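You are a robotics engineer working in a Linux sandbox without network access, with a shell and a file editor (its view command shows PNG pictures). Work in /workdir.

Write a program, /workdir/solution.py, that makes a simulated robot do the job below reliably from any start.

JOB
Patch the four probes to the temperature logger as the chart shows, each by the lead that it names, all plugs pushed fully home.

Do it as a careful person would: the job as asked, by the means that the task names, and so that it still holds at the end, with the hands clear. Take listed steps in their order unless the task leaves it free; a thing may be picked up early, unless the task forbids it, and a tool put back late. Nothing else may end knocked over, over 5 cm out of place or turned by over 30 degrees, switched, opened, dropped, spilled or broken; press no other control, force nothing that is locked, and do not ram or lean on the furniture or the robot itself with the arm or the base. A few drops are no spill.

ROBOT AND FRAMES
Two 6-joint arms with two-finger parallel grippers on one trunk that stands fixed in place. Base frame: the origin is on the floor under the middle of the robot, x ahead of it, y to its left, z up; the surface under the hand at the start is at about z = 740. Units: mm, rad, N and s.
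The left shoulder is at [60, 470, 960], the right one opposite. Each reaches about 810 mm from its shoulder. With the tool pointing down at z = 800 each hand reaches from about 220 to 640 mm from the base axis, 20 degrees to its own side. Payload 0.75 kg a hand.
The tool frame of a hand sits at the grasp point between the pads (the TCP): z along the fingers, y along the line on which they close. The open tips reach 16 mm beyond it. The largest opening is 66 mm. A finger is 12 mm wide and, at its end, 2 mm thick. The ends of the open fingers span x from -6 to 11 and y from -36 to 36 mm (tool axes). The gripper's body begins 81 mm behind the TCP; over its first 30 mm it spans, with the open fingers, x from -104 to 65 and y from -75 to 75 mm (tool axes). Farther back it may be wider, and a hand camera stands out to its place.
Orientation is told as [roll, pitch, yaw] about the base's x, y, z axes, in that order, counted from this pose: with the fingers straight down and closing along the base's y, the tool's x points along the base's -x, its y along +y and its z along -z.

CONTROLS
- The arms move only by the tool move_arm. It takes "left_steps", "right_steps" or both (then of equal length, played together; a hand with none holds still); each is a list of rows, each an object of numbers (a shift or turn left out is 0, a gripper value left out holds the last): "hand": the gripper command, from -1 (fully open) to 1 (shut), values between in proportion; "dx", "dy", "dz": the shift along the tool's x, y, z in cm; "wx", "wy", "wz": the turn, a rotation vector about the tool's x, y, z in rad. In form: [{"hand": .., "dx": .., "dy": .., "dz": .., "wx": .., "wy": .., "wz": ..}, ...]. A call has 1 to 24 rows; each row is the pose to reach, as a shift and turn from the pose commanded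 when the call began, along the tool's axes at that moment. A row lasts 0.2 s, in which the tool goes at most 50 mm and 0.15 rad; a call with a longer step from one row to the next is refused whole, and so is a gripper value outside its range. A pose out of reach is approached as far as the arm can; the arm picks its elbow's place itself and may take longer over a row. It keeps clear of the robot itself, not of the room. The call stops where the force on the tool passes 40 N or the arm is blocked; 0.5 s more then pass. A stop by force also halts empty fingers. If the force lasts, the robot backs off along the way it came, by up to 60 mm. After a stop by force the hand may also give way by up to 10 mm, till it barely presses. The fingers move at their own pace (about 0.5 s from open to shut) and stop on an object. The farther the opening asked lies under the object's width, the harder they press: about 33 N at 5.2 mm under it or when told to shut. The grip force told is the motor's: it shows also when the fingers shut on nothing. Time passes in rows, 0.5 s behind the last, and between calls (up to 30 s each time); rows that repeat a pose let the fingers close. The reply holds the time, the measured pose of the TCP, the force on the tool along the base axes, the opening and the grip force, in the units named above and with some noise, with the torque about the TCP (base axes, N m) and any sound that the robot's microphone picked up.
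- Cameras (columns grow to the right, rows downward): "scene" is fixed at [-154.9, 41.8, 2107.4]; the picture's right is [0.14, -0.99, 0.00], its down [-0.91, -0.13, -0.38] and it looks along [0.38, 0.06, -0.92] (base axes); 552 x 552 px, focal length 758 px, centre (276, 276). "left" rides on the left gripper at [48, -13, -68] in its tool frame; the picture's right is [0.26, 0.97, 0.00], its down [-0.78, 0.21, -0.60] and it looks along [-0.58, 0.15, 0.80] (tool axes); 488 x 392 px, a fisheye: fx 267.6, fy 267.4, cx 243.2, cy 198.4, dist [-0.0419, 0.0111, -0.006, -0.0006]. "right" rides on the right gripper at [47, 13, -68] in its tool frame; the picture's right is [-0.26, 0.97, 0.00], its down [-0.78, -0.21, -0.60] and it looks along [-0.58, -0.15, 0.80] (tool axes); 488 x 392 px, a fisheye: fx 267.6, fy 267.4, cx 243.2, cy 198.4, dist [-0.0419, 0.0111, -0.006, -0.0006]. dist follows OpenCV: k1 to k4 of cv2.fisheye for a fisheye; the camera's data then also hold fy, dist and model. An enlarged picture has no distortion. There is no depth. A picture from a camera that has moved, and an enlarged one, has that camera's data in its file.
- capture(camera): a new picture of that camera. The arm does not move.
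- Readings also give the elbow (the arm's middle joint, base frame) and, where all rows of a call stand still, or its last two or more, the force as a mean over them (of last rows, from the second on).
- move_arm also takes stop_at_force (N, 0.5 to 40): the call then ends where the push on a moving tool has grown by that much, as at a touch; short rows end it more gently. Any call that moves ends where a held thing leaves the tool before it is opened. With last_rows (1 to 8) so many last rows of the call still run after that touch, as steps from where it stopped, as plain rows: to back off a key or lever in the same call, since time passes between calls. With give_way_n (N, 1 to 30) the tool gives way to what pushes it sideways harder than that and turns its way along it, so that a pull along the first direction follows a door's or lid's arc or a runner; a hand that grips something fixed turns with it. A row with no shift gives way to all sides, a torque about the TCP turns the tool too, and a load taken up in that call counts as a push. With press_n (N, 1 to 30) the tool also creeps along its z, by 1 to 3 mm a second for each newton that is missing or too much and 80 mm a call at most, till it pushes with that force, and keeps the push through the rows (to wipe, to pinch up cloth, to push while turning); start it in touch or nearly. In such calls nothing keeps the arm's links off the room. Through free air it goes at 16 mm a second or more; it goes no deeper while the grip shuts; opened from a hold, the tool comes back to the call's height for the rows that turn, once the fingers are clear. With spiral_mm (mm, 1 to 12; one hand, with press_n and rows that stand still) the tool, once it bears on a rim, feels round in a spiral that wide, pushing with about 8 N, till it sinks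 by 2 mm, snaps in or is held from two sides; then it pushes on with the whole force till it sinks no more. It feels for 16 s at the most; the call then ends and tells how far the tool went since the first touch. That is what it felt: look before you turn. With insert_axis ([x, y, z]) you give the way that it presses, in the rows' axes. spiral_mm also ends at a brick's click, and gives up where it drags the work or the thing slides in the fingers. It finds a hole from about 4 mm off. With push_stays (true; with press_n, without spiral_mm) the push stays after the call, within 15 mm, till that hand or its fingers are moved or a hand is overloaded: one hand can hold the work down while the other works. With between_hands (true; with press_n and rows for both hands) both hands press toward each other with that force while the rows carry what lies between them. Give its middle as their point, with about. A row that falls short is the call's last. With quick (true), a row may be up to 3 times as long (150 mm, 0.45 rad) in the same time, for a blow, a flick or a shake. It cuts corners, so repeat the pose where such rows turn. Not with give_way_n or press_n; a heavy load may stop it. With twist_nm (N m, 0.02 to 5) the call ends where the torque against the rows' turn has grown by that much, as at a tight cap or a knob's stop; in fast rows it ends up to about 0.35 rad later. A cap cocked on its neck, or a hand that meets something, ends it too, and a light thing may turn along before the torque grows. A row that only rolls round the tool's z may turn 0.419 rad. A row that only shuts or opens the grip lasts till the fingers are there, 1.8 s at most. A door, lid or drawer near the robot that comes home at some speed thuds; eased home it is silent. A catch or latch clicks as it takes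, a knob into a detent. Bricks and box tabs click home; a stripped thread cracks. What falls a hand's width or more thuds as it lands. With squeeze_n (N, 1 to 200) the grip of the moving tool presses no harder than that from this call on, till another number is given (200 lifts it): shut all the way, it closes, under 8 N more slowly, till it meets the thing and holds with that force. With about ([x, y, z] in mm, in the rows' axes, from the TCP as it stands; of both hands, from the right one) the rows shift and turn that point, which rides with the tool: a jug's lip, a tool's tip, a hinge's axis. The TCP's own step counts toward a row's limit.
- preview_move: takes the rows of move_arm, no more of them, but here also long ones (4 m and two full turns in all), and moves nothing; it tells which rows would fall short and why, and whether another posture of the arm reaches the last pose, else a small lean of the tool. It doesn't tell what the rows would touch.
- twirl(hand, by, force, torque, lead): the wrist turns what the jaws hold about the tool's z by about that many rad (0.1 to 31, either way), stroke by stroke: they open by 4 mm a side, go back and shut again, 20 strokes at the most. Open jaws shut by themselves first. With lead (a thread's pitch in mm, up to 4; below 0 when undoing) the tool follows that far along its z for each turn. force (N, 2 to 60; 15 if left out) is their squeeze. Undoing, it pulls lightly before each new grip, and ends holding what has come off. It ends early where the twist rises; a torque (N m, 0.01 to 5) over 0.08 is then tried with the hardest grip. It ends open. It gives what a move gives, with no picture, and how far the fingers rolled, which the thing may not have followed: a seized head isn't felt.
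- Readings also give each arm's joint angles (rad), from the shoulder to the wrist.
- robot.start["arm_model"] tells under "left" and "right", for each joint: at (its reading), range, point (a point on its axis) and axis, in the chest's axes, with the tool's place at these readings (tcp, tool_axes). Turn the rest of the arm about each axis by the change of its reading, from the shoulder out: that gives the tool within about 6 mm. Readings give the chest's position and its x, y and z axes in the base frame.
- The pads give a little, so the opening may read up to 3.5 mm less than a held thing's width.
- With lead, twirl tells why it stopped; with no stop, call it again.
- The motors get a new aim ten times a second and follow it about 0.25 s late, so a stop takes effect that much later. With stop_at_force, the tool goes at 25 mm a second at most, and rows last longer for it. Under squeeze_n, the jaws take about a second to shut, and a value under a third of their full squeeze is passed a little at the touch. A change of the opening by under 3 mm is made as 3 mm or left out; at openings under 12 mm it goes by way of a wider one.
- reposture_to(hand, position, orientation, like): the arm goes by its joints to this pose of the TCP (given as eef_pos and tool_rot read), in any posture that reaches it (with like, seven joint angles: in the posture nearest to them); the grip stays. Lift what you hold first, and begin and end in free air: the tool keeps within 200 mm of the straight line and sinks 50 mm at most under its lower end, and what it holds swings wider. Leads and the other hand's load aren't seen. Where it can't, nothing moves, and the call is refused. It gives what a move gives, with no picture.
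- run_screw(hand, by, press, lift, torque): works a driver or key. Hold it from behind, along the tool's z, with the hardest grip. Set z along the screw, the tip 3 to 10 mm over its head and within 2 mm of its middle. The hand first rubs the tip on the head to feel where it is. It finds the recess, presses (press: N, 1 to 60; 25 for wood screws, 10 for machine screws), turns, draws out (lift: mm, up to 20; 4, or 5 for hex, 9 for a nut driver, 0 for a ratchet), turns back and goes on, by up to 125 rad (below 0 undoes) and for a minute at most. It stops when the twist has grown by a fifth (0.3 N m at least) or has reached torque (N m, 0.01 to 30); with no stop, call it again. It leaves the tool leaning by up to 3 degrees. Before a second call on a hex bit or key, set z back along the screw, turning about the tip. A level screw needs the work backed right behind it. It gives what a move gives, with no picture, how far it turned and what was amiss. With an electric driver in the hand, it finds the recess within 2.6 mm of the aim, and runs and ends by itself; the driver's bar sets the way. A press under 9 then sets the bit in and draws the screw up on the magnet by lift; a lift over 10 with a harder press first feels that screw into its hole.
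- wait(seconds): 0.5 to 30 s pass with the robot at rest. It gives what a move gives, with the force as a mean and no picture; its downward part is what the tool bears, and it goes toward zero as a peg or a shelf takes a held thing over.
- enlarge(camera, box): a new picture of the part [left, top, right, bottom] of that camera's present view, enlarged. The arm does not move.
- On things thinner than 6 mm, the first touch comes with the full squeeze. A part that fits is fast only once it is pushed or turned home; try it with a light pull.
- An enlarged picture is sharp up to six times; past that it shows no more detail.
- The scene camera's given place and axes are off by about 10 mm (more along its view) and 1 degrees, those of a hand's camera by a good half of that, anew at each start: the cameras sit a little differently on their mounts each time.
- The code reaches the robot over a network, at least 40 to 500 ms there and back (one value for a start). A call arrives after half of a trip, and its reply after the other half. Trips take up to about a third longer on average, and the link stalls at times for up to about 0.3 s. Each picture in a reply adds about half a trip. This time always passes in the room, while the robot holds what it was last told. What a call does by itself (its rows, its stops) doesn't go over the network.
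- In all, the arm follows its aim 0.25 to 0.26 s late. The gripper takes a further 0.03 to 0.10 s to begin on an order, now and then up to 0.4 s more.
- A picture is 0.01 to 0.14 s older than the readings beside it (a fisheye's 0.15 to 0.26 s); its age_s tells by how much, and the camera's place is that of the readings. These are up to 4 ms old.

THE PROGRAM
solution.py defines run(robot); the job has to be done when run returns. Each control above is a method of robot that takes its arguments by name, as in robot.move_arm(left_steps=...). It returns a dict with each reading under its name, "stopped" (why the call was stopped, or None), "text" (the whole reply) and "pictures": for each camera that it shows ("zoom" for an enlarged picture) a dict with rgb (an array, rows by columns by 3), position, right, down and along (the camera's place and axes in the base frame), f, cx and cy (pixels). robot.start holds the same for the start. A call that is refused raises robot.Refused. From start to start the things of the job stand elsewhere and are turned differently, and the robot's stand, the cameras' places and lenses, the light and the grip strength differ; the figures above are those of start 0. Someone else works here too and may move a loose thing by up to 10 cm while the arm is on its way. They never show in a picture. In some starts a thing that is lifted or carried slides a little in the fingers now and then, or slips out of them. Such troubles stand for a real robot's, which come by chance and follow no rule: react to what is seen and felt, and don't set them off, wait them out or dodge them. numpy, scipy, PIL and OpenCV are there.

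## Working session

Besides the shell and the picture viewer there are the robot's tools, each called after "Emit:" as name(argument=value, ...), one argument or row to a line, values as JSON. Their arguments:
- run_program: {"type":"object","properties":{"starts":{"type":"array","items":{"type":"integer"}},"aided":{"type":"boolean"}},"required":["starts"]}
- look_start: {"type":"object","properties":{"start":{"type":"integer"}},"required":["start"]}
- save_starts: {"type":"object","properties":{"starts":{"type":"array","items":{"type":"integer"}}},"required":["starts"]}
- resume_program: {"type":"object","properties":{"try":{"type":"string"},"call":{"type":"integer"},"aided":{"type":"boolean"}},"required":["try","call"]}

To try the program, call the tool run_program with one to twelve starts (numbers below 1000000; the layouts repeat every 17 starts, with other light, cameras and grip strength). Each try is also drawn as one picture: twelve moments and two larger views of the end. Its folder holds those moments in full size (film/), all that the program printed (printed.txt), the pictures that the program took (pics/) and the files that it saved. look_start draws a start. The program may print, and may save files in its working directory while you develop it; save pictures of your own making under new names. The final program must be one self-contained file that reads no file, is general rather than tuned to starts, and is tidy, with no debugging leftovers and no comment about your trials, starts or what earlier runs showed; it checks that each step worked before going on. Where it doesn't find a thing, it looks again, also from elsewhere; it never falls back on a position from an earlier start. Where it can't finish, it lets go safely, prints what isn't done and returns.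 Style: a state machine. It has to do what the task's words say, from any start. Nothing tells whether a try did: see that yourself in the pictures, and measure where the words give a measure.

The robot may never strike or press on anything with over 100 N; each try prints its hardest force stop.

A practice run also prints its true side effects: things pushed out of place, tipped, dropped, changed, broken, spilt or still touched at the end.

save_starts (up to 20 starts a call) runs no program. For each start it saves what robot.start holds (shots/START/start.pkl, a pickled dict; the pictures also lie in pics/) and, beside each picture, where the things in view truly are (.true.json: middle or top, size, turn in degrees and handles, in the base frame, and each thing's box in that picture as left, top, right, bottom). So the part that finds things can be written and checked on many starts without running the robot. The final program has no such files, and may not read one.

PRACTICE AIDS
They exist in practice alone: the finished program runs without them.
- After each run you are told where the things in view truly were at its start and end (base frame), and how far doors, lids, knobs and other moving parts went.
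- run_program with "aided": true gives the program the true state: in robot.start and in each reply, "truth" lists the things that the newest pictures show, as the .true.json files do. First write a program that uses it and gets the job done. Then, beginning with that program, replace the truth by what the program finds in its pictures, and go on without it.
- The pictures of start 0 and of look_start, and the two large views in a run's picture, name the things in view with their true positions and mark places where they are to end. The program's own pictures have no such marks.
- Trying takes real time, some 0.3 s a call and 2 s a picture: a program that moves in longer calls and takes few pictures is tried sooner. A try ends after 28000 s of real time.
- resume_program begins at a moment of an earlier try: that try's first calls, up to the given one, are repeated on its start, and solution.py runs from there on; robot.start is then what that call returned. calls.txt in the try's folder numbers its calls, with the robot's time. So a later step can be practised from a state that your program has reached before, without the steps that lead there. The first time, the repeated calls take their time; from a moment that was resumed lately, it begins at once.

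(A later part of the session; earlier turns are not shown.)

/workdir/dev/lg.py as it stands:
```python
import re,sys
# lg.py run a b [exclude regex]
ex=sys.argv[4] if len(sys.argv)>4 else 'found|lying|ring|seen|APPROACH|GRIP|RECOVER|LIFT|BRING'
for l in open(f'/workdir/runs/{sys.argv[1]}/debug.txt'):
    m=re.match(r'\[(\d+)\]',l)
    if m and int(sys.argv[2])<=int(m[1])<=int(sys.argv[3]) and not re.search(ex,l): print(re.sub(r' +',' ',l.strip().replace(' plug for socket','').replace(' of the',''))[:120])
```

```bash
cd /workdir && sed -n 390,760p src/z_run.py
```

```text
        nearby = TableMap([view], plug[:2, 3] - 110, plug[:2, 3] + 110, plug[2, 3], arm.boxes.values(), 6)
        seen = nearby.plugs(end.colour)
        if not seen:
            raise Setback(f"{end} is no longer where it was")
        end.sightings = {arm: min(seen, key=lambda sighting: gap_between(sighting.pose, plug)[0]).pose}
        self.see_lying(arm, end, 5, 14)
        error, plug = (end.sighting(arm) - plug)[:3, 3], end.sighting(arm)
        if norm(error) < 45:    # from high above, the table looks a little shifted
            self.maps[arm].corner += error
        around = TableMap([view], plug[:2, 3] - 45, plug[:2, 3] + 45, plug[2, 3] - 4, arm.boxes.values())
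        end.grip = self.grip_for(end, arm, clutter=around.clutter(end.colour), shun=end.failed_grips)
        if end.grip is None:
            raise Setback(f"{end} is out of reach")
        tool = levelled(plug) @ end.grip.tool
        log("grip", apply(end.grip.tool, TIP_Z * Z), Rotation.from_matrix(end.grip.tool[:3, :3] @ DOWN).as_euler("ZXY") * 57.3, end.grip.gap, end.grip.cost, arm.clearance(plug[None, :3, 3]))
        if gap_between(arm.aim, tool)[1] > 0.35:
            self.hover(arm, tool)
            tool = self.see_lying(arm, end, 14, 8)
        arm.go(backed(tool, 42))
        return State.GRIP

    def grip(self):
        """Lower the fingers round a plug, looking on the way, and close them."""
        end, arm = self.picks[0]
        grip, tips = end.grip, TIP_Z * Z
        tool = self.see_lying(arm, end, 9, 5)
        arm.set_gap(grip.gap)
        for back in (18, 16, 14.5):
            arm.creep(backed(tool, back), tips, arm.pose[:3, 2])
            tool = self.see_lying(arm, end, 6, 2)
            log("off", apply(inv(tool) @ arm.pose, tips) - tips)
            if abs(apply(inv(tool) @ arm.pose, tips)[1]) < 0.7 * (grip.gap - grip.snug) / 2:
                break
        plug = end.sighting(arm)
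        end.failed_grips.append(tool)
        if grip.rise > 0.7:
            arm.creep(backed(tool, grip.rise + 1), tips, plug[:3, 0])
            log("pre", apply(inv(tool) @ arm.pose, tips) - tips, arm.force)
            arm.set_gap(grip.snug)
        arm.creep(tool, tips, plug[:3, 0])
        log("at", apply(inv(tool) @ arm.pose, tips) - tips, arm.force)
        held = inv(arm.pose) @ plug
        arm.set_gap(0)
        log("gap", arm.gap)
        if arm.gap > HOLDING[0]:
            self.check_uncovered(end, arm.look(plug[:3, 3], 30), arm.pose @ between_pads(held, arm.gap)[0])
        out = way_out(arm, plug[:3, 3])
        if arm.gap > CORD_RADIUS and (out[0] > 20 or arm.clearance(plug[None, :3, 3]) < CRAMPED - 10):
            slides = (frame(share * out + 3 * Z) @ arm.aim for share in (1, 0.6, 0.3))
            arm.go(first_easy(arm, slides, otherwise=arm.aim), step=10)     # there it is easier to take if it slips
            log("slid", arm.gap, arm.force)
            end.misses = 0
        if grip.by_boot:
            raise Setback(f"{end} had to be drawn away from the box first")
        if not HOLDING[0] < arm.gap < HOLDING[1]:
            raise Setback(f"the fingers did not close on {end} alone")
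        end.holder, (end.held, end.twist) = arm, between_pads(held, arm.gap)
        arm.floor, end.failed_grips, end.misses, self.stalls = plug[2, 3], [], 0, 0
        self.picks.pop(0)
        self.see_held(end, True)
        if grip.flipped or end.in_the_way:
            self.picks = []
            return State.LAY_DOWN
        return State.APPROACH if self.picks else State.LIFT

    def would_hook(self, end):
        """Whether a held plug's cord runs close under a seated plug that it has to be carried past."""
        here, there = end.place, self.mate(end).place
        if there is None:
            return False
        for x, y, _ in (other.socket[:3, 3] for other in self.ends if other.home and other.colour != end.colour):
            share = (y - here[1]) / (there[1] - here[1])
            if (y - here[1]) * (end.socket[1, 3] - y) > 0 and here[0] + share * (there[0] - here[0]) > x - 90:
                return True
        return False

    def lift(self):
        """Raise the held plugs clear of the boxes and the stand, and draw their cord out from under other leads."""
        held, routes = self.in_hand(), {}
        low = [end for end in held if end.plug[2, 3] < end.holder.floor + 25]
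        room = 220 if any(self.would_hook(end) for end in low) else 85
        for end in held:
            arm, plug = end.holder, end.plug
            away, first, rises = way_out(arm, plug[:3, 3], room), arm.aim, [np.zeros(3)]
            if end in low:
                slack = -6 * plug[:3, 0]
                starts = [frame(shift) @ backed(arm.aim, back) for shift in (slack, 0 * X) for back in (25, 12)]
                first = first_easy(arm, starts + [raised(arm.aim, 15), frame(15 * (unit(away) + Z)) @ arm.aim])
                rises = [slack + 45 * Z, slack + 25 * Z]
            outs = [frame(share * away + rise) @ first for share in (1, 0.6) for rise in rises]
            routes[arm] = [first, first_easy(arm, outs + [first], otherwise=first)]
        log("room", room)
        if routes:
            go(routes, step=15)
        return State.BRING

    # ---- putting a plug in

    def see_held(self, end, loose, view=None):
        """Find the plug in the fingers anew. Returns whether it was made out."""
        arm = end.holder
        if arm.gap < HOLDING[0]:
            raise Setback(f"{end} has slipped out")
        view = view or arm.look(end.plug[:3, 3], 30)
        held = end.held @ turn(end.twist * X)
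        fit = fit_held_plug(view, end.colour, held, loose)
        if not loose and gap_between(fit.pose, view.tool @ held)[0] > 1:
            fit = fit_held_plug(view, end.colour, held, True)
        log("held", apply(inv(view.tool) @ fit.pose, [0, 0, 0]), grip_figures(frame(-arm.bias) @ inv(view.tool) @ fit.pose) * [1, 1, 57.3], untwisted(inv(view.tool) @ fit.pose)[1], arm.gap)
        if not made_out(view, end.colour, fit):
            return False
        end.held, end.twist = untwisted(inv(view.tool) @ fit.pose)
        return True

    def see_socket(self, end, loose):
        """Find the held plug and its socket in one picture. Returns whether the plug was made out."""
        view = end.arm.look([end.socket[:3, 3], apply(end.plug, -PIN_TIP)], 16)
        if not self.see_held(end, loose, view):
            return False
        plug = view.tool @ end.held @ turn(end.twist * X)
        fit = fit_ring_past_plug(view, end.box, end.pale, end.index, plug, 5 if loose else 2)
        log("ring", (fit.pose - end.box)[:3, 3], fit.found.mean(), len(fit.found))
        if fit.found.sum() >= 14 and fit.found.mean() > 0.5:
            end.box = fit.pose
        log("tip", end.tip, np.degrees(rotvec(inv(before(end.socket, 0, end.roll)) @ end.plug)), "F", end.arm.force)
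        return True

    def ready(self, end):
        """Whether a plug lies so in the hand that this hand can put it in; sets the roll for that."""
        if end.holder is not end.arm or end.setbacks >= MOST_SETBACKS or not well_held(end.gripped):
            return False
        roll = insertion_roll(end.arm, end.socket, end.pale, end.gripped)
        end.roll = end.roll if roll is None else roll
        return roll is not None

    def bring(self):
        """Carry one plug to above its socket, while the other hand holds the other end nearby."""
        held = self.in_hand()
        if not held:
            return State.SURVEY
        ready = [end for end in held if self.see_held(end, True) and self.ready(end)]
        if not ready or self.stalls > 3:
            self.end = max(held, key=lambda end: end.setbacks)
            return State.LAY_DOWN
        self.end = end = ready[0]
        routes = {mate.holder: [self.waiting_pose(mate, end)] for mate in held if mate is not end}
        go({end.arm: [end.tool_at(25, 45)], **routes}, step=22)
        return State.ALIGN

    def waiting_pose(self, mate, end):
        """Where a hand holds one plug of a lead while the other one is put in."""
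        side = mate.holder.side
        apart = max(HANDS_APART - side * (mate.socket - end.socket)[1, 3], 0)
        plugs = [frame([0, side * (apart + more), 40]) @ before(mate.socket, standoff, roll)
                 for more in (0, 50, 100, 150) for standoff in (60, 100, 140, 180, 220) for roll in (0, mate.roll)]
        spans = [gap_between(plug, before(end.socket, 0))[0] for plug in plugs]
        return first_easy(mate.holder, (plug @ inv(mate.held) for plug, span in zip(plugs, spans)
                                        if span <= max(MOST_APART, spans[0])))

    def align(self):
        """Bring the pin square before the hole: forward and downward only, with a look after each step."""
        end, arm = self.end, self.end.arm
        arm.go(end.tool_at(24, 1), step=15)
        if not self.see_socket(end, True) or not self.ready(end):
            raise Setback(f"{end} has shifted in the fingers")
        for standoff, height in ((14, 2), (8, 0.7), (4.5, 0), (2, 0)):
            arm.creep(end.tool_at(standoff, height), apply(end.gripped, PIN_TIP), end.socket[:3, 0])
            if not self.see_socket(end, False) or not well_held(end.gripped):
                raise Setback(f"{end} has shifted in the fingers")
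            if end.tip[0] > -6.5 and norm(end.tip[1:]) < 0.9:
                break
        if norm(end.tip[1:]) > 2:
            raise Setback(f"{end} does not line up with its socket")
        return State.PUSH

    def press(self, end, start, depth, force):
        """From the pose start, aim the pin so deep into its socket, with a force in the socket's axes."""
        axes, pin = end.socket[:3, :3], apply(end.gripped, PIN_TIP)
        target = frame(apply(end.socket, [depth, 0, 0.3]) - apply(start, pin)) @ start
        reply = end.arm.press(target, pin, axes[:, 0] * np.sign(force[0]), axes @ force)
        log("press", depth, force, end.tip, end.arm.force, reply.get("heard"), reply["stopped"])
        return reply

    def push(self):
        """Push along the pin, harder and harder, till the plug snaps home."""
        end, arm = self.end, self.end.arm
        start, snapped = arm.pose, False
        for force in PUSHES:
            reply = self.press(end, start, np.clip(end.tip[0] + 3, 3, PIN_LENGTH), force)
            snapped = "snap" in str(reply.get("heard"))
            if snapped or reply["stopped"] or (force[0] >= 10 and end.tip[0] < 3):
                break
        reached = end.tip[0]
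        if not reply["stopped"]:
            snapped |= "snap" in str(self.press(end, start, reached, (0, 0, 0)).get("heard"))
        if self.see_socket(end, False) and end.tip[0] > 5.5:
            end.blocked = 0
            error = (end.tip - PIN_LENGTH * X) * [snapped, 1, 1]    # the hole shows where the pin truly is
            if norm(error) < 4.5:
                arm.bias = arm.bias + 0.7 * arm.pose[:3, :3].T @ end.socket[:3, :3] @ error
            log("bias", arm.name, arm.bias)
        if snapped and end.tip[0] > 6:
            return State.RELEASE
        if reached < 3:
            if end.tip[0] > max(reached, 0) + 1.5:      # the pin slid into its hole as the push eased
                return State.PUSH
            end.blocked += 1
            if end.blocked % 2:
                self.pull_out(end)
                return State.BRING
        raise Setback(f"{end} did not go home")

    def pull_out(self, end):
        """Draw a plug that is in or at its socket straight back."""
        start = end.arm.pose
        for force in range(2, 33, 3):
            if end.tip[0] < -1:
                break
            self.press(end, start, end.tip[0] - 5, (-force, 0, 0))
        self.press(end, start, -18, (0, 0, 0))

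    def release(self):
        end, arm = self.end, self.end.arm
        end.home, end.holder, end.sightings, self.end, self.stalls = True, None, {}, None, 0
        self.mate(end).misses = 0
        arm.set_gap(28)
        arm.go(first_easy(arm, (backed(arm.aim, back) for back in (45, 30))), step=15)
        self.withdraw(arm)
        return State.BRING

    def withdraw(self, arm):
        """Take an empty hand up and away."""
        ups = [frame([-back, 0, up]) @ arm.aim for up in (70, 40, 0) for back in (20, 50, 0, -30)]
        arm.go(first_easy(arm, ups, otherwise=arm.aim), self.perch(arm))

    # ---- when things go otherwise

    def lay_down(self):
        """Put a plug on a free spot of the table, to be gripped anew."""
        end, arm = self.end, self.end.holder
        clutter = [table_map.clutter(end.colour) for table_map in self.maps.values()]
        tool = free_spot(arm, end, self.mate(end), np.concatenate(clutter)) @ inv(end.held)
        route = [raised(tool, 30), raised(tool, 18)]
        if end.plug[2, 3] < arm.floor + 25:
            route.insert(0, first_easy(arm, (backed(arm.aim, back) for back in (28, 15)), otherwise=arm.aim))
        arm.go(*route, step=18)
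        arm.creep(raised(tool, 2), end.held[:3, 3], X)
        log("laid", end.plug[:3, 3], arm.force)
        end.setbacks += 1
        self.let_go(arm)
        self.end, self.stalls = None, 0
        return State.LIFT

    def drag(self):
        """Draw a lead along by its cord, to bring out a plug that cannot be seen or gripped where it is."""
        end, start = self.end, self.mate(self.end).place
        end.misses, end.failed_grips = 0, []
        start = apply(end.socket, -LEAD_LENGTH * end.side * Y) if start is None else start
        arms = sorted(self.arms[::end.side], key=lambda arm: arm not in end.sightings)
        grips = ((arm, cord_grip(arm, self.maps[arm].cord_spots(end.colour, start))) for arm in arms)
        arm, grip = next((grip for grip in grips if grip[1]), (None, None))
        if grip:
            place, way = grip[0][:3, 3], grip[0][:3, 0]
            self.hover(arm, grip[1], 60)
            close = TableMap([arm.look(place, 60)], place[:2] - 70, place[:2] + 70, arm.floor - 5, arm.boxes.values())
            spots = close.cord_spots(end.colour, start)
            grip = cord_grip(arm, sorted(spots, key=lambda spot: norm(spot[:3, 3] - place)))
        if not grip:
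            raise Setback(f"the cord of {end} is nowhere to be gripped")
        spot, tool = grip
        arm.go(raised(tool, 18), gap=24)
        for height in range(6, -16, -2):
            arm.creep(raised(tool, height), TIP_Z * Z, tool[:3, 0])
            log("down", height, (arm.pose - tool)[:3, 3], arm.force)
            if arm.pose[2, 3] > tool[2, 3] + height + 1.2 and arm.force[2] > 6:
                break
        arm.set_gap(0)
        log("cord gap", arm.gap)
        if not 0.3 < arm.gap < 3 * CORD_RADIUS:
            raise Setback(f"the fingers did not close on the cord of {end} alone")
        pull = 80 * way + way_out(arm, spot[:3, 3] + 80 * way)
        pose = first_easy(arm, (frame(share * pull + 12 * Z) @ arm.pose for share in (1, 0.7, 0.4)))
        arm.go(raised(arm.pose, 12), pose, step=12)
        end.setbacks += 1
        self.let_go(arm)
        return State.SURVEY

    def let_go(self, arm):
        for end in self.in_hand():
            if end.holder is arm:
                end.holder, end.sightings = None, {arm: end.plug}
        arm.set_gap(max(arm.gap, 27))
        arm.go(first_easy(arm, (backed(arm.aim, 40), raised(arm.aim, 30)), otherwise=arm.aim), step=15)
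        self.withdraw(arm)

    def recover(self):
        """Take stock of what the hands still hold, and go on from there."""
        self.end = None
        for arm in self.arms:
            end = next((end for end in self.in_hand() if end.holder is arm), None)
            if end is None or arm.gap < HOLDING[0] or self.stalls > 5:
                if arm.aim[2, 3] < 1000:
                    self.let_go(arm)
            elif end.arm is arm and end.tip[0] > -8 and norm(end.tip[1:]) < 20:
                self.pull_out(end)
        if self.picks and self.in_hand() and self.stalls < 4 and self.picks[0][0].misses < MOST_MISSES:
            self.map_table([self.picks[0][1]], self.stalls - 1)
            return State.APPROACH
        if self.picks:
            self.picks, self.stalls = [], 0
        return State.LIFT

    # ---- checking the work

    def seated_depth(self, end):
        """How deep a plug's pin is in its socket, seen with the hand above it; None if it is not there."""
        view = end.arm.look(apply(end.socket, -16 * X), 36)
        plug = before(end.socket, -PIN_LENGTH, end.roll + end.twist)
        end.box = fit_ring_past_plug(view, end.box, end.pale, end.index, plug, 6).pose
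        fit, out = fit_seated_plug(view, end.colour, before(end.socket, -PIN_LENGTH, end.roll + end.twist))
        return PIN_LENGTH - out if made_out(view, end.colour, fit) else None

    def inspect(self):
        """Look at every plug once more, since one lead can drag at another."""
        self.inspections += 1
        if self.inspections > 6:
            return State.FINISH
        for arm in self.arms:
            ends = [end for end in self.ends if end.home and end.arm is arm]
            for end in sorted(ends, key=lambda end: -end.socket[1, 3]):
                self.hover(arm, before(end.socket, -PIN_LENGTH, end.roll) @ grip_pose(tilt=end.tilt), 45)
                depth = self.seated_depth(end)
                log("inspect", end, depth)
                if depth is None or depth < SEATED:
                    print(f"inspect: {end} is not home")
                    end.home = False
                    if depth is not None:
                        self.end, end.sightings = end, {arm: before(end.socket, -depth, end.roll)}
                        return State.REGRIP
            self.withdraw(arm)
        again = any(not end.home and end.setbacks < MOST_SETBACKS for end in self.ends)
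        return State.SURVEY if again else State.FINISH

    def regrip(self):
        """Take hold of a plug that is only partly in its socket."""
        end, arm = self.end, self.end.arm
        plug = end.sightings[arm]
        arm.set_gap(28)
        for back in (17, 0):
            arm.creep(backed(plug @ grip_pose(tilt=end.tilt), back), TIP_Z * Z, plug[:3, 0])
        held = frame(arm.bias) @ inv(arm.pose) @ plug
        arm.set_gap(0)
        end.holder, (end.held, end.twist) = arm, between_pads(held, arm.gap)
        if not self.see_held(end, True):
            raise Setback(f"{end} is not to be made out in the fingers")
        return State.PUSH

    def finish(self):
        undone = [str(end) for end in self.ends if not end.home] if self.ends else ["all four leads"]
        print("not done: " + "; ".join(undone) if undone else "all eight plugs are home")
        for arm in self.arms:
            if arm.aim[2, 3] < 1000:
                try:
                    self.let_go(arm)
                except (Setback, self.robot.Refused) as trouble:
                    print(f"not done: drawing back the {arm.name} hand ({trouble})")
        return State.DONE


def run(robot):
    Job(robot).run()
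```

```bash
cd /workdir && cat src/e_vision.py src/f_chart.py
```

```text
# --------------------------------------------------------------------------- finding things in pictures

def in_sight(view, points, margin=1.0):
    """Which points lie in a hand camera's picture and are not hidden by its fingers."""
    to_tool = inv(view.tool)
    hidden = behind_fingers(apply(to_tool, points), apply(to_tool, view.eye), view.gap, margin)
    return view.holds(view.project(points)) & ~hidden


def pixel_scale(view, point):
    """Pixels to a millimetre at a point."""
    return view.focal[0] / max((point - view.eye) @ view.pose[:3, 2], 1.0)


def table_tint(view, boxes):
    """Gains for red, green and blue that turn the table in a picture middle grey; None if it hardly shows."""
    height, width = view.rgb.shape[:2]
    pixels = grid(np.arange(6, width, 12), np.arange(6, height, 12))
    rays = view.rays(pixels)
    points = view.eye + rays * (TABLE_Z - view.eye[2]) / np.minimum(rays[:, 2:], -1e-3)
    bare = in_sight(view, points, 3) & (points[:, 0] > 230) & (points[:, 0] < 600) & (np.abs(points[:, 1] - 30) < 550)
    for box in boxes:
        bare &= ~box.hides(points, view.eye)
    if bare.sum() < 80:
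        return None
    colours = sample(view.rgb, pixels[bare]) + 1
    return 150 / np.median(colours[colours.sum(1) >= np.percentile(colours.sum(1), 40)], 0)


def fit_fingers(view):
    """Where the fingers truly are, as seen by a camera that sits a little off on its mount."""
    image, outline = 100 * np.log(smooth(view.rgb, 0.7) + 30), finger_outline(view.gap)
    steps = np.arange(-13.5, 13.6, 1.5)
    _, start = best_shift(view, image, outline, view.tool, grid(steps, steps, steps) @ view.tool[:3, :3].T, 5)
    return fit_outline(view, image, lambda pose: outline, view.tool, view.pose, [0.007] * 3 + [6] * 3,
                       (12, 8, 5, 3, 2, 1.5), start)


def find_socket_row(view, pale):
    """A first guess at a box's pose: four rings in a row, at the sockets' height."""
    cell = 1.5
    xs, ys = np.arange(340, 680, cell), np.arange(-450, 600, cell)
    centres = grid(xs, ys, [TABLE_Z + SOCKET_Z])
    shown = view.holds(view.project(centres), 8)
    pixels = view.project(centres[shown])
    left, up = (view.project(centres[shown] + axis) - pixels for axis in (Y, Z))
    image = np.log(smooth(view.rgb.mean(-1), 0.8) + 20)

    def circle(radius):
        spots = [pixels + radius * (np.cos(a) * left + np.sin(a) * up) for a in np.arange(8) * np.pi / 4]
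        return np.array([map_coordinates(image, spot.T[::-1], order=1, mode="nearest") for spot in spots])

    hole, bright, rim = circle(0.8).mean(0), circle(6.3), circle(9.9)
    likeness = np.zeros(len(centres), np.float32)
    likeness[shown] = np.maximum(np.sort(bright, 0)[1] - hole, 0) * np.maximum(np.median(bright - rim, 0), 0)
    likeness[shown] *= (np.median(circle(14), 0) > np.log(20 + 66)) == pale
    likeness = cv2.dilate(likeness.reshape(len(xs), len(ys)), np.ones((3, 3))) ** 0.25
    best = -1.0, None
    for yaw, scale in grid(np.radians(np.arange(-30, 30.1, 1.5)), np.arange(0.92, 1.09, 0.02)):
        steps = [np.rint(scale * apply(turn(yaw * Z), socket_place(k))[:2] / cell).astype(int) for k in range(4)]
        total = sum(np.roll(likeness, -step, (0, 1)) for step in steps)
        if total.max() > best[0]:
            middle = view.eye + (centres[total.argmax()] - view.eye) / scale
            best = total.max(), frame(middle) @ turn(yaw * Z)
    return best[1]


def fit_sockets(view, guess, pale, spread, reach, indices=range(4)):
    """Refine a box's pose by its rings."""
    outline = np.concatenate([socket_outline(index, pale) for index in indices])
    image = 100 * np.log(smooth(view.rgb, 0.8) + 30)
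    pivot = guess @ frame(np.mean([socket_place(index) for index in indices], 0))
    reaches = np.r_[np.geomspace(max(reach * pixel_scale(view, pivot[:3, 3]), 2), 1.5, 5), 1.5]
    return fit_outline(view, image, lambda pose: outline[in_sight(view, apply(pose, outline[:, 0]))],
                       guess, pivot, spread, reaches)


def fit_ring_past_plug(view, box, pale, index, plug, span):
    """Shift a box, by up to span (mm) across the line of sight, by what shows of one ring past a plug."""
    outline, image = socket_outline(index, pale), 100 * np.log(smooth(view.rgb, 0.8) + 30)
    centre, eye = apply(box, socket_place(index)), apply(inv(plug), view.eye)

    def outline_at(pose):
        points = apply(pose, outline[:, 0])
        local = apply(inv(plug), points)
        covered = behind_plug(local, eye, 0.4) | behind_rod(local, eye, (15, 25.4), (2.9, 2.9))
        return outline[in_sight(view, points, 0.5) & ~covered]

    sight, scale, start = unit(centre - view.eye), pixel_scale(view, centre), None
    across = unit(np.cross(Z, sight))
    axes = np.stack([across, np.cross(sight, across), sight], 1)
    if len(outline_at(box)) >= 8:
        steps = np.arange(-span, span + 0.1, 0.5)
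        start = best_shift(view, image, outline_at(box), box, grid(steps, steps, [0]) @ axes.T, 0.5 * scale)[1]
    return fit_outline(view, image, outline_at, box, frame(centre, axes), [1e-3] * 3 + [span, span, 0.3],
                       (4, 3, 2, 2), start)


def shown_outline(view, colour, pose):
    outline = plug_outline(apply(inv(pose), view.eye), colour)
    return outline[in_sight(view, apply(pose, outline[:, 0]), -0.5)]


def fit_plug(view, colour, guess, spread, reach, rough=None):
    """Refine a plug's pose; reach (mm) is how far its edges may lie from where they are expected.

    rough holds poses and shifts in the base frame, the best of which is taken to begin with.
    """
    image, scale, start = 16 * np.sqrt(smooth(view.rgb, 0.9) + 8), pixel_scale(view, guess[:3, 3]), None
    if rough:
        tries = [(shown_outline(view, colour, pose)[::2], pose) for pose in rough[0]]
        tries = [best_shift(view, image, outline, pose, rough[1], scale) for outline, pose in tries if len(outline)]
        start = max(tries, key=lambda tried: tried[0], default=(0, None))[1]
    reaches = np.r_[np.geomspace(max(reach * scale, 3), 2, 6), 2]
    return fit_outline(view, image, lambda pose: shown_outline(view, colour, pose),
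                       guess, guess, spread, reaches, start)


def fit_lying_plug(view, colour, guess, span, depth):
    """A plug that is within span (mm) of a guess in the picture and within depth along the line of sight."""
    sight = unit(guess[:3, 3] - view.eye)
    across = unit(np.cross(sight, guess[:3, 0]))
    steps = np.arange(-span, span + 0.1, 1.25)
    shifts = grid(steps, steps, [-depth, 0, depth]) @ np.array([across, np.cross(sight, across), sight])
    poses = [guess @ turn(yaw * Z) for yaw in (-0.16, -0.08, 0, 0.08, 0.16)]
    return fit_plug(view, colour, guess, [0.06, 0.06, 0.3] + [10] * 3, 2, (poses, shifts))


def fit_held_plug(view, colour, held, loose):
    """A plug between the pads; if loose, it may have slid or turned there since it was last seen."""
    guess = view.tool @ held
    if not loose:
        return fit_plug(view, colour, guess, [0.03, 0.08, 0.02, 2, 0.6, 2], 1.5)
    shifts = grid(np.arange(-11, 11.1, 1.1), [0], np.arange(-6.6, 6.7, 1.1)) @ guess[:3, :3].T
    poses = [guess @ turn(pitch * Y) for pitch in np.arange(-0.48, 0.49, 0.08)]
    return fit_plug(view, colour, guess, [0.1, 0.3, 0.04, 6, 1, 6], 1.5, (poses, shifts))


def fit_seated_plug(view, colour, home):
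    """A plug at its socket, and how far it stands out of its place there.

    Its distance from the camera is less sure than its bearing, so that is judged by the line of sight to its front.
    """
    poses = [home @ turn(roll * X) for roll in (0, -0.4, 0.4, 0.8)]
    shifts = np.outer(np.arange(-9, 1.1, 0.75), home[:3, 0])
    fit = fit_plug(view, colour, home, [0.5, 0.03, 0.05, 5, 1, 3], 2, (poses, shifts))
    front = PLUG_HALF[0] * X
    sight = apply(fit.pose, front) - view.eye
    meeting = np.linalg.lstsq(np.stack([home[:3, 0], sight], 1), apply(home, front) - view.eye, rcond=None)[0]
    return fit, meeting[0]


def colours_at(view, colour, points):
    """Of the points in sight, which show a lead's own colour and which another lead's."""
    points = points[in_sight(view, points)]
    if len(points) < 15:
        return np.zeros((2, 1), bool)
    masks = colour_masks(sample(view.rgb, view.project(points))[None])
    return masks[colour], np.any([mask for name, mask in masks.items() if name != colour], 0)


def is_crossed(view, colour, pose):
    """Whether another lead's cord runs over a plug's body."""
    top = grid(range(-15, 16), range(-5, 6, 2), [PLUG_HALF[2]])
    return colours_at(view, colour, apply(pose, top))[1].mean() > 0.08


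def made_out(view, colour, fit):
    """Whether a fit shows a plug; glare can take most of the colour off its top."""
    own, other = colours_at(view, colour, apply(fit.pose, grid(range(-13, 14, 2), range(-4, 5, 2), [PLUG_HALF[2]])))
    share = own.mean() / max(1 - other.mean(), 0.4)
    log("  found", fit.found.mean(), "share", share)
    return share > 0.1 and fit.found.mean() + 0.3 * share > 0.58


def disc(radius):
    return cv2.getStructuringElement(cv2.MORPH_ELLIPSE, (2 * radius + 1,) * 2)


def colour_masks(rgb):
    """For each lead's colour, where a white-balanced picture shows it."""
    rgb = smooth(rgb, 0.6)
    chroma = rgb[..., 0] - rgb[..., 1] + 1j * (rgb[..., 1] - rgb[..., 2])
    vivid = np.abs(chroma) / np.minimum(12 + 0.18 * rgb.max(-1), 30)
    return {name: (vivid > look.vivid) & (np.abs(np.angle(chroma * np.exp(-1j * np.radians(look.hue)))) < 0.45)
            for name, look in COLOURS.items()}


Sighting = namedtuple("Sighting", "pose score")


class TableMap:
    """Pictures laid flat on the table, a millimetre to a cell: rows run along x, columns along y."""

    def __init__(self, views, low, high, height, boxes, border=18):
        self.corner, self.eye = np.array([*low, height], float), views[0].eye
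        xs, ys = np.arange(low[0], high[0]), np.arange(low[1], high[1])
        points = grid(xs, ys, [height])
        rgb = np.full((len(points), 3), 150, np.float32)
        covered = np.zeros(len(points), np.uint8)
        for view in views:
            pixels = view.project(points)
            seen = view.holds(pixels)
            covered |= seen
            for box in boxes:
                seen &= ~box.hides(points, view.eye, -12)
            blur = 0.3 * pixel_scale(view, points[len(points) // 2 + len(ys) // 2])
            rgb[seen] = sample(smooth(view.rgb, blur), pixels[seen])
        self.rgb = rgb.reshape(len(xs), len(ys), 3)
        self.masks = colour_masks(self.rgb)
        self.inland = cv2.erode(covered.reshape(len(xs), len(ys)), disc(border), borderValue=0) > 0

    def points(self, mask):
        return self.corner + np.pad(np.argwhere(mask), ((0, 0), (0, 1)))

    def clutter(self, colour):
        """Points of all leads but one."""
        return self.points(np.any([mask for name, mask in self.masks.items() if name != colour], 0))

    def cord_spots(self, colour, start):
        """Poses along a lead's cord, where it runs straight and no other lead is near.

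        They point along the cord toward its end at start, and the farthest from there comes first.
        """
        mask = self.masks[colour].astype(np.uint8)
        cord = self.points(mask > cv2.dilate(cv2.morphologyEx(mask, cv2.MORPH_OPEN, disc(5)), disc(4)))
        places, ways = [], []
        for near in (cord[norm(cord - point, axis=1) < 13] for point in cord[::12]):
            if len(near) > 40:
                spreads, axes = np.linalg.eigh(np.cov(near.T))
                if spreads[1] < 5 and spreads[2] > 35:
                    places.append(near.mean(0))
                    ways.append(axes[:, 2])
        if not places:
            return []
        places, clutter, spots = np.array(places), self.clutter(colour), []
        apart = distance_matrix(places, places) + 0.1
        lengths = shortest_path(minimum_spanning_tree(apart), directed=False,
                                indices=np.argmin(norm(places - start, axis=1)))
        for k in np.argsort(-lengths):
            if np.all(norm(clutter - places[k], axis=1) > 19):
                way = ways[k] * np.sum((places - places[k]) @ ways[k] * (lengths[k] - lengths) * (apart[k] < 40))
                spots.append(frame(places[k]) @ turn(np.arctan2(way[1], way[0]) * Z))
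        return spots

    def plugs(self, colour):
        """What looks like plugs of a colour, the best first."""
        mask = cv2.morphologyEx(self.masks[colour].astype(np.float32), cv2.MORPH_CLOSE, disc(5))
        dark = np.clip((90 - self.rgb.max(-1)) / 40, 0, 1)
        solid = cv2.blur(mask, (13, 13)) > 0.7
        count, labels = cv2.connectedComponents(cv2.dilate(solid.astype(np.uint8), np.ones((9, 9))))
        sightings = []
        for label in range(1, count):
            cells = np.argwhere(labels == label)
            if len(cells) > 2500 or not self.inland[tuple(cells.mean(0).astype(int))]:
                continue
            low = np.maximum(cells.min(0) - 48, 0)
            window = tuple(slice(a, b) for a, b in zip(low, cells.max(0) + 49))
            best = 0.0, None
            for yaw in np.arange(0, 2 * np.pi, np.pi / 24):
                shape, boot = plug_stencils(yaw)
                scores = cv2.filter2D(mask[window], -1, shape) + cv2.filter2D(dark[window], -1, boot)
                scores *= labels[window] == label
                if scores.max() > best[0]:
                    cell = low + np.unravel_index(scores.argmax(), scores.shape)
                    best = scores.max(), frame(self.corner + [*cell, 0]) @ turn(yaw * Z)
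            if best[0] > 0.6:
                sightings.append(Sighting(best[1], best[0]))
        return sorted(sightings, key=lambda sighting: -sighting.score)

    def lies_over(self, upper, lower):
        """Whether one colour's cord cuts another's in two, and so crosses over it."""
        def pieces(mask):
            _, _, stats, _ = cv2.connectedComponentsWithStats(mask.astype(np.uint8))
            return np.sum(stats[1:, cv2.CC_STAT_AREA] > 40)

        under = cv2.dilate(self.masks[lower].astype(np.uint8), np.ones((2, 2)))
        over = cv2.dilate(self.masks[upper].astype(np.uint8), np.ones((5, 5)))
        bridge = over & cv2.dilate(under, np.ones((31, 31)))
        _, labels = cv2.connectedComponents(under | bridge)
        return any(pieces(under & (labels == label)) > 1 for label in np.unique(labels[under > 0]))


def plug_stencils(yaw):
    """Weights for a lead's colour and for black round a plug that points along yaw."""
    cells = np.arange(-46, 47)
    x, y = apply(turn(-yaw * Z), grid(cells, cells, [0]))[:, :2].T

    def patch(back, front, inner, outer):
        inside = (x >= back) & (x <= front) & (np.abs(y) >= inner) & (np.abs(y) <= outer)
        return (inside / inside.sum()).reshape(len(cells), -1).astype(np.float32)

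    body = 0.25 * patch(-14.5, 14.5, 0, 2.5) + 0.75 * patch(-14.5, 14.5, 3.5, 6.5)
    bare = 0.6 * patch(-15, 15, 11, 15) + 0.3 * patch(18, 24, 0, 7) + 0.3 * patch(-24, -18, 0, 7)
    cord = 0.5 * (patch(-44, -27, 0, 7) - patch(27, 44, 0, 7))
    return body - bare + cord, 0.15 * (patch(-24, -17, 0, 3) - patch(17, 24, 0, 3))
# --------------------------------------------------------------------------- reading the chart

def word_shape(rgb):
    """The lettering in an upright patch, cut to its bounds and scaled to a common size."""
    grey = smooth(rgb.mean(-1), 0.7)
    light_ink = np.mean(grey) > np.median(grey)
    ink = cv2.morphologyEx(grey, cv2.MORPH_TOPHAT if light_ink else cv2.MORPH_BLACKHAT, disc(len(grey) // 5))
    ink = np.clip(ink / max(np.percentile(ink, 97), 1e-3), 0, 1)
    rows = np.flatnonzero(np.mean(ink > 0.5, 1) > 0.3 * np.mean(ink > 0.5, 1).max())
    if len(rows) < 4:
        return np.zeros(16 * 72)
    runs = np.split(rows, np.flatnonzero(np.diff(rows) > 3) + 1)
    rows = max(runs, key=len)
    ink = ink[rows[0]:rows[-1] + 1]
    columns = np.flatnonzero(np.mean(ink > 0.5, 0) > 0.08)
    shape = smooth(cv2.resize(ink[:, columns[0]:columns[-1] + 1], (72, 16), interpolation=cv2.INTER_AREA), 1.2)
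    return unit(shape.ravel() - shape.mean())


def label_shapes(view, box):
    """The lettering above each socket of a box; None if some of it is hidden."""
    patch = grid([0], np.arange(27, -27, -0.3), np.arange(36, 16, -0.3)).reshape(180, -1, 3).swapaxes(0, 1)
    patches = [apply(box.socket(index), patch) for index in range(4)]
    if any(in_sight(view, spots[::8, ::8].reshape(-1, 3), 0).mean() < 0.97 for spots in patches):
        return None
    return [word_shape(sample(view.rgb, view.project(spots))) for spots in patches]


def find_chart_rows(view):
    """The colours of the chart's bars from the top down, and the map from (along a bar, row) to pixels."""
    paper = view.rgb.reshape(-1, 3)
    paper = np.median(paper[paper.sum(1) >= np.percentile(paper.sum(1), 85)], 0)
    ahead = view.eye + 500 * view.rays(np.array(view.rgb.shape[1::-1]) / 2)
    up, right = view.project([ahead + Z, ahead - Y]) - view.project(ahead)
    candidates = []
    for colour, mask in colour_masks(view.rgb * (190 / paper)).items():
        count, labels, stats, _ = cv2.connectedComponentsWithStats(mask.astype(np.uint8))
        bars = []
        for label in sorted(range(1, count), key=lambda k: -stats[k, cv2.CC_STAT_AREA])[:5]:
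            pixels = np.argwhere(labels == label)[:, ::-1].astype(float)
            if len(pixels) > 60:
                axis = np.linalg.eigh(np.cov(pixels.T))[1][:, 1]
                along = (pixels - pixels.mean(0)) @ axis * np.sign(axis @ right)
                ends = np.outer([along.min(), along.max()], axis * np.sign(axis @ right))
                bars.append((colour, pixels.mean(0) + ends))
        candidates.append(bars)
    lattice, best = grid(range(4), (0, 1))[:, ::-1].astype(np.float32), (0.03, None)
    for bars in product(*candidates):
        bars = sorted(bars, key=lambda bar: -bar[1].mean(0) @ up)
        ends = np.concatenate([bar[1] for bar in bars]).astype(np.float32)
        warp = cv2.findHomography(lattice, ends)[0]
        if warp is not None:
            miss = np.abs(cv2.perspectiveTransform(lattice[None], warp)[0] - ends).max() / norm(ends[1] - ends[0])
            if miss < best[0]:
                best = miss, ([bar[0] for bar in bars], warp)
    return best[1]


def on_chart(warp, alongs, rows):
    spots = np.stack(np.meshgrid(alongs, rows), -1).astype(np.float32)
    return cv2.perspectiveTransform(spots, warp)


def read_chart(view, labels):
    """For each colour, its socket on the probe box and on the logger; None where that is not plain.

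    labels holds the shapes of the four labels of each box, the probe box's first.
    """
    rows = find_chart_rows(view)
    if rows is None:
        return None
    colours, warp = rows
    columns = []
    for shapes, alongs in zip(labels, (np.arange(-1.09, -0.04, 0.005), np.arange(1.02, 1.58, 0.005))):
        words = [word_shape(sample(view.rgb, on_chart(warp, alongs, row + np.arange(-0.5, 0.3, 0.015))))
                 for row in range(4)]
        likeness = np.array(words) @ np.transpose(shapes)
        ranking = sorted(permutations(range(4)), key=lambda order: -likeness[range(4), order].sum())
        best, second = (likeness[range(4), order] for order in ranking[:2])
        if np.sort(best)[1] < 0.75 or best.sum() - second.sum() < 0.05:
            return None
        columns.append(ranking[0])
    return dict(zip(colours, zip(*columns)))
```

```bash
cd /workdir && python3 dev/lg.py 025_start1004 0 330 'found|ring|tip |held|press|lying|off |socket [(]|bias' | cut -c1-200 | head -220
```

```text
[0] CALIBRATE None
[2] fingers left 1.0 [ 41.6 -10.1 -69.6]
[3] fingers right 0.95 [ 48.8 14.5 -67.9]
[3] FIND_BOXES None
[6] box left True [433.4 159.3 791.1] 3.9
[10] box right False [ 438.4 -122.6 786.8] 3.77
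[14] box left False [ 430.7 -128.2 785.7] 3.71
[18] box right True [436.1 169.4 781.5] 3.93
[19] READ_CHART None
[23] MEASURE_SOCKETS None
[25] socket the yellow 1 probe box left 0.0 [ 1.1 19.1 -1.6] [-4.6 -0.3 4.9] 0.98 192
[27] socket the red 2 probe box left 0.0 [-3.4 17.2 -5.1] [-4.3 -0.3 5.4] 1.0 222
[29] socket the blue 3 probe box left 0.0 [-8.1 16.3 -9.6] [-4.3 -0.2 5.2] 1.0 207
[31] socket the green 4 probe box left 0.0 [-11.9 14.9 -14.1] [-4.4 -0.1 4.9] 1.0 111
[34] socket the red 1 logger right 0.0 [2. 5.7 0.1] [-1.5 0.8 1.6] 1.0 112
[36] socket the green 2 logger right 0.0 [ 0.2 5. -1.2] [-1.7 0.7 1.4] 1.0 112
[38] socket the yellow 3 logger right 0.0 [-1.2 5.3 -2.6] [-1.5 0.9 1.5] 1.0 112
[40] socket the blue 4 logger right 0.0 [-3.9 4.6 -3.7] [-1.7 0.5 1.3] 1.0 56
[41] SURVEY None
[46] seen [('y', 1, array([400., 266., 756.])), ('y', -1, array([ 313., -252., 752.])), ('r', 1, array([274., 178., 756.
[46] ranks [('b', (0, True, 0, np.int64(0))), ('y', (0, True, 2, np.int64(2))), ('g', (0, True, 1, np.int64(0))), ('r', 
[46] APPROACH None
[49] grip [-2.5 0. -3.9] [ -0. 0. -22.9] 25.0 0.3 116.33
[50] GRIP the blue 3 probe box
[55] at [-1.5 -0.7 -2.6] [-0.2 -3.4 8. ]
[56] gap 12.9
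[58] APPROACH the blue 3 probe box
[61] grip [-2.6 0.3 -0.5] [ 14.3 17.2 -22.9] 29.54 3.98 52.34
[62] GRIP the blue 4 logger
[67] pre [-2.1 -2.9 -3.9] [-7.1 -5.2 10. ]
[69] at [-1.8 -1.9 -2.4] [-11.3 -6. 17.2]
[70] gap 12.9
[72] slid 12.9 [5.9 4.3 3.8]
[73] LIFT the blue 4 logger
[73] room 85
[74] BRING the blue 4 logger
[77] ALIGN the blue 3 probe box
[87] PUSH the blue 3 probe box
[94] RELEASE the blue 3 probe box
[97] BRING None
[99] ALIGN the blue 4 logger
[109] SETBACK the blue 4 logger does not line up with its socket
[109] RECOVER the blue 4 logger
[110] LIFT None
[110] room 85
[111] BRING None
[113] ALIGN the blue 4 logger
[121] PUSH the blue 4 logger
[128] RELEASE the blue 4 logger
[131] BRING None
[131] SURVEY None
[136] seen [('y', 1, array([399., 266., 756.])), ('y', -1, array([ 314., -253., 752.])), ('r', 1, array([273., 178., 756
[136] ranks [('y', (0, True, 1, np.int64(2))), ('g', (0, True, 0, np.int64(0))), ('r', (0, True, 0, np.int64(1)))]
[136] APPROACH None
[139] grip [-2.5 0. -3.9] [ -0. 0. -22.9] 25.0 0.0 220.2
[140] GRIP the green 4 probe box
[145] at [ 0.3 -1.1 -3.1] [-0.9 -6.4 20.4]
[146] gap 12.9
[148] APPROACH the green 4 probe box
[151] grip [-2.6 0.3 -0.5] [ 14.3 17.2 -22.9] 29.54 3.98 46.97
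[152] GRIP the green 2 logger
[159] pre [-0.4 0.6 -4. ] [-3.8 -6.3 2.9]
[161] at [ 0.3 1. -2.2] [-3.9 -5.8 5.8]
[162] gap 12.9
[164] slid 12.9 [5.3 6.4 2. ]
[165] LIFT the green 2 logger
[165] room 85
[166] BRING the green 2 logger
[169] ALIGN the green 4 probe box
[179] PUSH the green 4 probe box
[186] RELEASE the green 4 probe box
[189] BRING None
[191] ALIGN the green 2 logger
[201] PUSH the green 2 logger
[209] RELEASE the green 2 logger
[212] BRING None
[212] SURVEY None
[217] seen [('y', 1, array([398., 267., 756.])), ('y', -1, array([ 313., -252., 752.])), ('r', 1, array([272., 175., 756
[217] ranks [('y', (0, True, 0, np.int64(1))), ('r', (0, True, 0, np.int64(0)))]
[217] APPROACH None
[220] grip [-2.5 0.4 -1.9] [ -0. 11.5 -22.9] 26.39 1.08 165.62
[221] GRIP the red 2 probe box
[226] pre [ 0.1 1. -4.7] [-1.2 -1.8 6.8]
[228] at [-0.2 0.1 -3.7] [-0.9 0.2 10.1]
[229] gap 12.9
[231] APPROACH the red 2 probe box
[234] grip [-2.5 0.1 0.3] [ -0. -22.9 -22.9] 27.73 3.73 242.19
[235] GRIP the red 1 logger
[240] pre [ 1.1 0.3 -4.2] [1.1 1.8 9.4]
[242] at [ 0.7 0.8 -2.4] [ 3.9 4.9 15. ]
[243] gap 12.9
[245] slid 12.9 [-7.1 -1.1 5.8]
[246] LIFT the red 1 logger
[246] room 85
[247] BRING the red 1 logger
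[250] ALIGN the red 2 probe box
[260] PUSH the red 2 probe box
[267] RELEASE the red 2 probe box
[270] BRING None
[272] ALIGN the red 1 logger
[282] PUSH the red 1 logger
[290] RELEASE the red 1 logger
[293] BRING None
[293] SURVEY None
[298] seen [('y', 1, array([400., 266., 756.])), ('y', -1, array([ 314., -253., 752.]))]
[298] ranks [('y', (0, True, 0, 0))]
[298] APPROACH None
[301] grip [2.1 1.5 2.5] [-165.7 34.4 -15.5] 26.43 23.42 22.89
[305] GRIP the yellow 1 probe box
[310] pre [ 1.2 -0.7 -3.6] [-13.6 6.2 15.2]
[312] at [-0.5 0. -1.2] [-9.5 3.1 14.7]
[313] gap 0.0
[313] SETBACK the fingers did not close on the yellow 1 probe box alone
[313] RECOVER the yellow 1 probe box
[316] LIFT None
[316] room 85
[316] BRING None
[316] SURVEY None
[321] seen [('y', 1, array([410., 269., 756.])), ('y', -1, array([ 313., -252., 752.]))]
[321] ranks [('y', (0, True, 0, 0))]
[321] APPROACH None
[324] grip [-27.7 -0.8 -2.2] [-14.3 -17.2 -22.9] 12.5 58.76 10.0
[325] GRIP the yellow 1 probe box
[330] SETBACK a move was stopped (stopped in row 4 (left hand): the force on the tool passed its limit at 49 N (the read
[330] RECOVER the yellow 1 probe box
```

```bash
cd /workdir && cat dev/grips.py | head -50; cat dev/ed.py; ls runs | sed 's/_start.*//' | sort | uniq -c
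```

```text
import re,sys,glob,numpy as np,collections
rows=[]
for f in sorted(sum((glob.glob(f'/workdir/runs/{r}_*/debug.txt') for r in sys.argv[1].split(',')),[])):
    L=open(f).read().split('\n')
    for i,l in enumerate(L):
        if '] grip [' in l:
            v=re.findall(r'\[([^\]]*)\]',l); tip=np.array(v[1].split(),float); ang=np.array(v[2].split(),float); gap,cost,clear=map(float,l.split(']')[-1].split())
            res=None; g=None
            for x in L[i+1:]:
                if '] gap ' in x: g=float(x.split()[-1])
                if 'SETBACK' in x: res=x.split('SETBACK ')[1][:22]; break
                if re.search(r'\] (LIFT|APPROACH|LAY_DOWN)',x): res='ok'; break
            rows.append((f[14:-10],int(l.split(']')[0][1:]),tip,ang,gap,cost,clear,g,res))
by=collections.defaultdict(list)
for r in rows:
    if r[8] and 'another' not in r[8] and 'no longer' not in r[8]: by[(abs(r[2][0])>20,round(abs(r[3][1])/5.73))].append(r)
for k in sorted(by):
    print(k,sum(r[8]=='ok' or ('drawn' in str(r[8])) or (k[0] and (r[7] or 0)>2) for r in by[k]),'/',len(by[k]))
    for r in by[k]:
        if r[8]!='ok' or k[1]>3: print('     ',r[0][:3],r[0][9:],r[1],r[2],r[3].round(),'gap',r[4],'cost',r[5],'clear',r[6],'->',r[7],r[8][:12])
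def sub(f,a,b):
    s=open(f).read(); assert s.count(a)==1,(f,a,s.count(a)); open(f,'w').write(s.replace(a,b))
def between(f,a,b,new):
    s=open(f).read(); i=s.index(a); j=s.index(b,i) if b else len(s); open(f,'w').write(s[:i]+new+s[j:])
      1 002
      1 003
      1 004
      9 005
      8 006
      1 007
      1 008
      1 009
      1 010
      2 011
     12 012
      1 013
      1 014
      1 015
      4 016
      1 017
      4 018
      6 019
      6 020
      8 021
      1 022
     10 023
      1 024
     12 025
```

```bash
cd /workdir && python3 dev/grips.py 018,019,020,021,023,025 | grep -v ' ok$' | cut -c1-150 | awk '/^\(/{print;n=0;next} {n++; if(n<=7)print}'
```

```text
(np.False_, 0) 300 / 310
      018 0 316 [-2.5  0.  -3.9] [ -0.   0. -23.] gap 25.0 cost 0.0 clear 140.25 -> 0.0 the fingers 
      018 0 326 [-2.5  0.  -0.8] [ -0.   0. -16.] gap 20.0 cost 4.83 clear 194.88 -> 0.0 the fingers 
      018 5 191 [-2.5  0.  -3.9] [ -0.   0. -23.] gap 25.0 cost 0.0 clear 178.59 -> 12.9 a move was s
      021 1 228 [ 6.6 -0.1 -3.1] [-166.    0.  -32.] gap 27.47 cost 29.04 clear 14.09 -> None a move was s
      021 1 253 [ 6.6 -0.1 -3.1] [-166.    0.  -32.] gap 27.47 cost 28.22 clear 13.5 -> None a move was s
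      025 1002 366 [-2.5  0.  -3.9] [ -0.   0. -23.] gap 25.0 cost 0.0 clear 193.88 -> 18.2 the fingers 
      025 1002 385 [-2.5  0.  -3.9] [ -0.   0. -23.] gap 25.0 cost 0.22 clear 190.22 -> 18.2 the fingers 
(np.False_, 1) 39 / 41
      025 1004 341 [ 6.5  0.2 -2.8] [-166.   -6.  -23.] gap 28.17 cost 54.15 clear 9.19 -> None a move was s
      025 1004 366 [ 6.5  0.2 -2.8] [-166.   -6.  -23.] gap 28.17 cost 65.28 clear 9.42 -> None a move was s
(np.False_, 2) 36 / 40
      018 13 211 [-2.5  0.4 -1.9] [  0.  12. -23.] gap 26.39 cost 1.08 clear 166.68 -> None the yellow p
      020 2 141 [-2.5  0.4 -1.9] [ -0.  12. -23.] gap 26.39 cost 1.08 clear 261.55 -> None a move was s
      020 2 160 [-2.5  0.4 -1.9] [ -0.  12. -23.] gap 26.39 cost 1.38 clear 259.21 -> None a move was s
      020 2 179 [-2.5  0.4 -1.9] [ -0.  12. -23.] gap 26.39 cost 1.47 clear 256.22 -> None a move was s
(np.False_, 3) 35 / 36
      025 1011 173 [ 1.4  0.3 -0.5] [ 14.  17. -23.] gap 29.54 cost 10.91 clear 37.89 -> 18.4 the fingers 
(np.False_, 4) 40 / 51
      018 0 233 [-2.4  0.4  1.3] [-14. -23. -30.] gap 25.2 cost 23.24 clear 7.28 -> 0.0 the fingers 
      019 0 51 [-2.5  0.2  0.7] [-14. -23. -23.] gap 25.2 cost 23.26 clear 7.83 -> 10.9 the fingers 
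      019 0 74 [1.5 0.2 0.7] [-14. -23. -23.] gap 25.2 cost 24.99 clear 8.13 -> 10.9 the fingers 
      019 0 95 [1.5 0.2 0.7] [-14. -23. -23.] gap 25.2 cost 26.8 clear 9.49 -> 10.9 the fingers 
      019 0 116 [-6.1  1.7  4.4] [-14. -23. -23.] gap 25.2 cost 33.58 clear 9.42 -> 0.0 the fingers 
      019 0 138 [1.5 0.2 0.7] [-14. -23. -23.] gap 25.2 cost 30.6 clear 9.16 -> 11.2 the fingers 
      020 0 123 [1.5 0.2 0.7] [-14. -23. -23.] gap 25.2 cost 24.67 clear 7.81 -> 11.6 the fingers 
(np.False_, 5) 21 / 39
      018 5 201 [-2.3 -0.9  2. ] [ 14.  29. -23.] gap 30.83 cost 6.5 clear 33.19 -> None a move was s
      018 5 219 [-2.3 -0.9  2. ] [ 14.  29. -23.] gap 30.83 cost 6.56 clear 33.63 -> 0.0 the fingers 
      018 5 240 [-2.3 -0.9  2. ] [ 14.  29. -23.] gap 30.83 cost 6.54 clear 41.45 -> None the yellow p
      019 11 292 [-2.5  0.7  1.4] [ -0. -29. -23.] gap 28.36 cost 4.5 clear 227.0 -> 16.2 the fingers 
      019 11 310 [-6.5  0.7  1.4] [ -0. -29. -23.] gap 28.36 cost 5.52 clear 228.38 -> 15.9 the fingers 
      019 11 328 [1.5 0.7 1.4] [ -0. -29. -23.] gap 28.36 cost 6.58 clear 230.37 -> 16.5 the fingers 
      019 11 370 [-6.5  0.7  1.4] [ -0. -29. -23.] gap 28.36 cost 6.45 clear 231.61 -> 16.2 the fingers 
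(np.False_, 6) 6 / 10
      018 5 275 [-2.  -2.   3.1] [ 14.  34. -23.] gap 31.43 cost 8.12 clear 17.03 -> 0.0 the fingers 
      019 11 430 [-6.5  1.7  2.4] [ -0. -34. -23.] gap 28.95 cost 10.17 clear 232.44 -> 16.2 the fingers 
      021 1 203 [2.1 1.5 2.5] [-166.   34.  -16.] gap 26.43 cost 23.44 clear 19.55 -> 0.0 the fingers 
      025 1004 301 [2.1 1.5 2.5] [-166.   34.  -16.] gap 26.43 cost 23.42 clear 22.89 -> 0.0 the fingers 
(np.True_, 3) 0 / 1
      025 1004 324 [-27.7  -0.8  -2.2] [-14. -17. -23.] gap 12.5 cost 58.76 clear 10.0 -> None a move was s
(np.True_, 4) 3 / 3
      023 17 278 [-27.7  -0.8  -1.7] [-14. -23. -23.] gap 17.5 cost 21.86 clear 7.52 -> 6.1 the blue plu
      023 32 134 [-27.7   0.5  -1. ] [ 14.  23. -32.] gap 17.5 cost 17.15 clear 15.84 -> 4.6 the blue plu
      025 1003 141 [-27.7  -0.8  -1.7] [-14. -23. -23.] gap 17.5 cost 25.76 clear 9.48 -> 2.6 the blue plu
(np.True_, 5) 2 / 2
      021 16 241 [-27.7   0.8  -1.2] [ 14.  29. -23.] gap 17.5 cost 12.34 clear 22.91 -> 6.8 the yellow p
      023 32 115 [-27.7   0.8  -1.2] [ 14.  29. -23.] gap 17.5 cost 25.89 clear 13.47 -> 4.8 the blue plu
(np.True_, 6) 1 / 1
      021 1 278 [-28.2  -1.1  -1.5] [-166.   34.  -16.] gap 17.5 cost 31.13 clear 13.67 -> 2.2 the yellow p
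```

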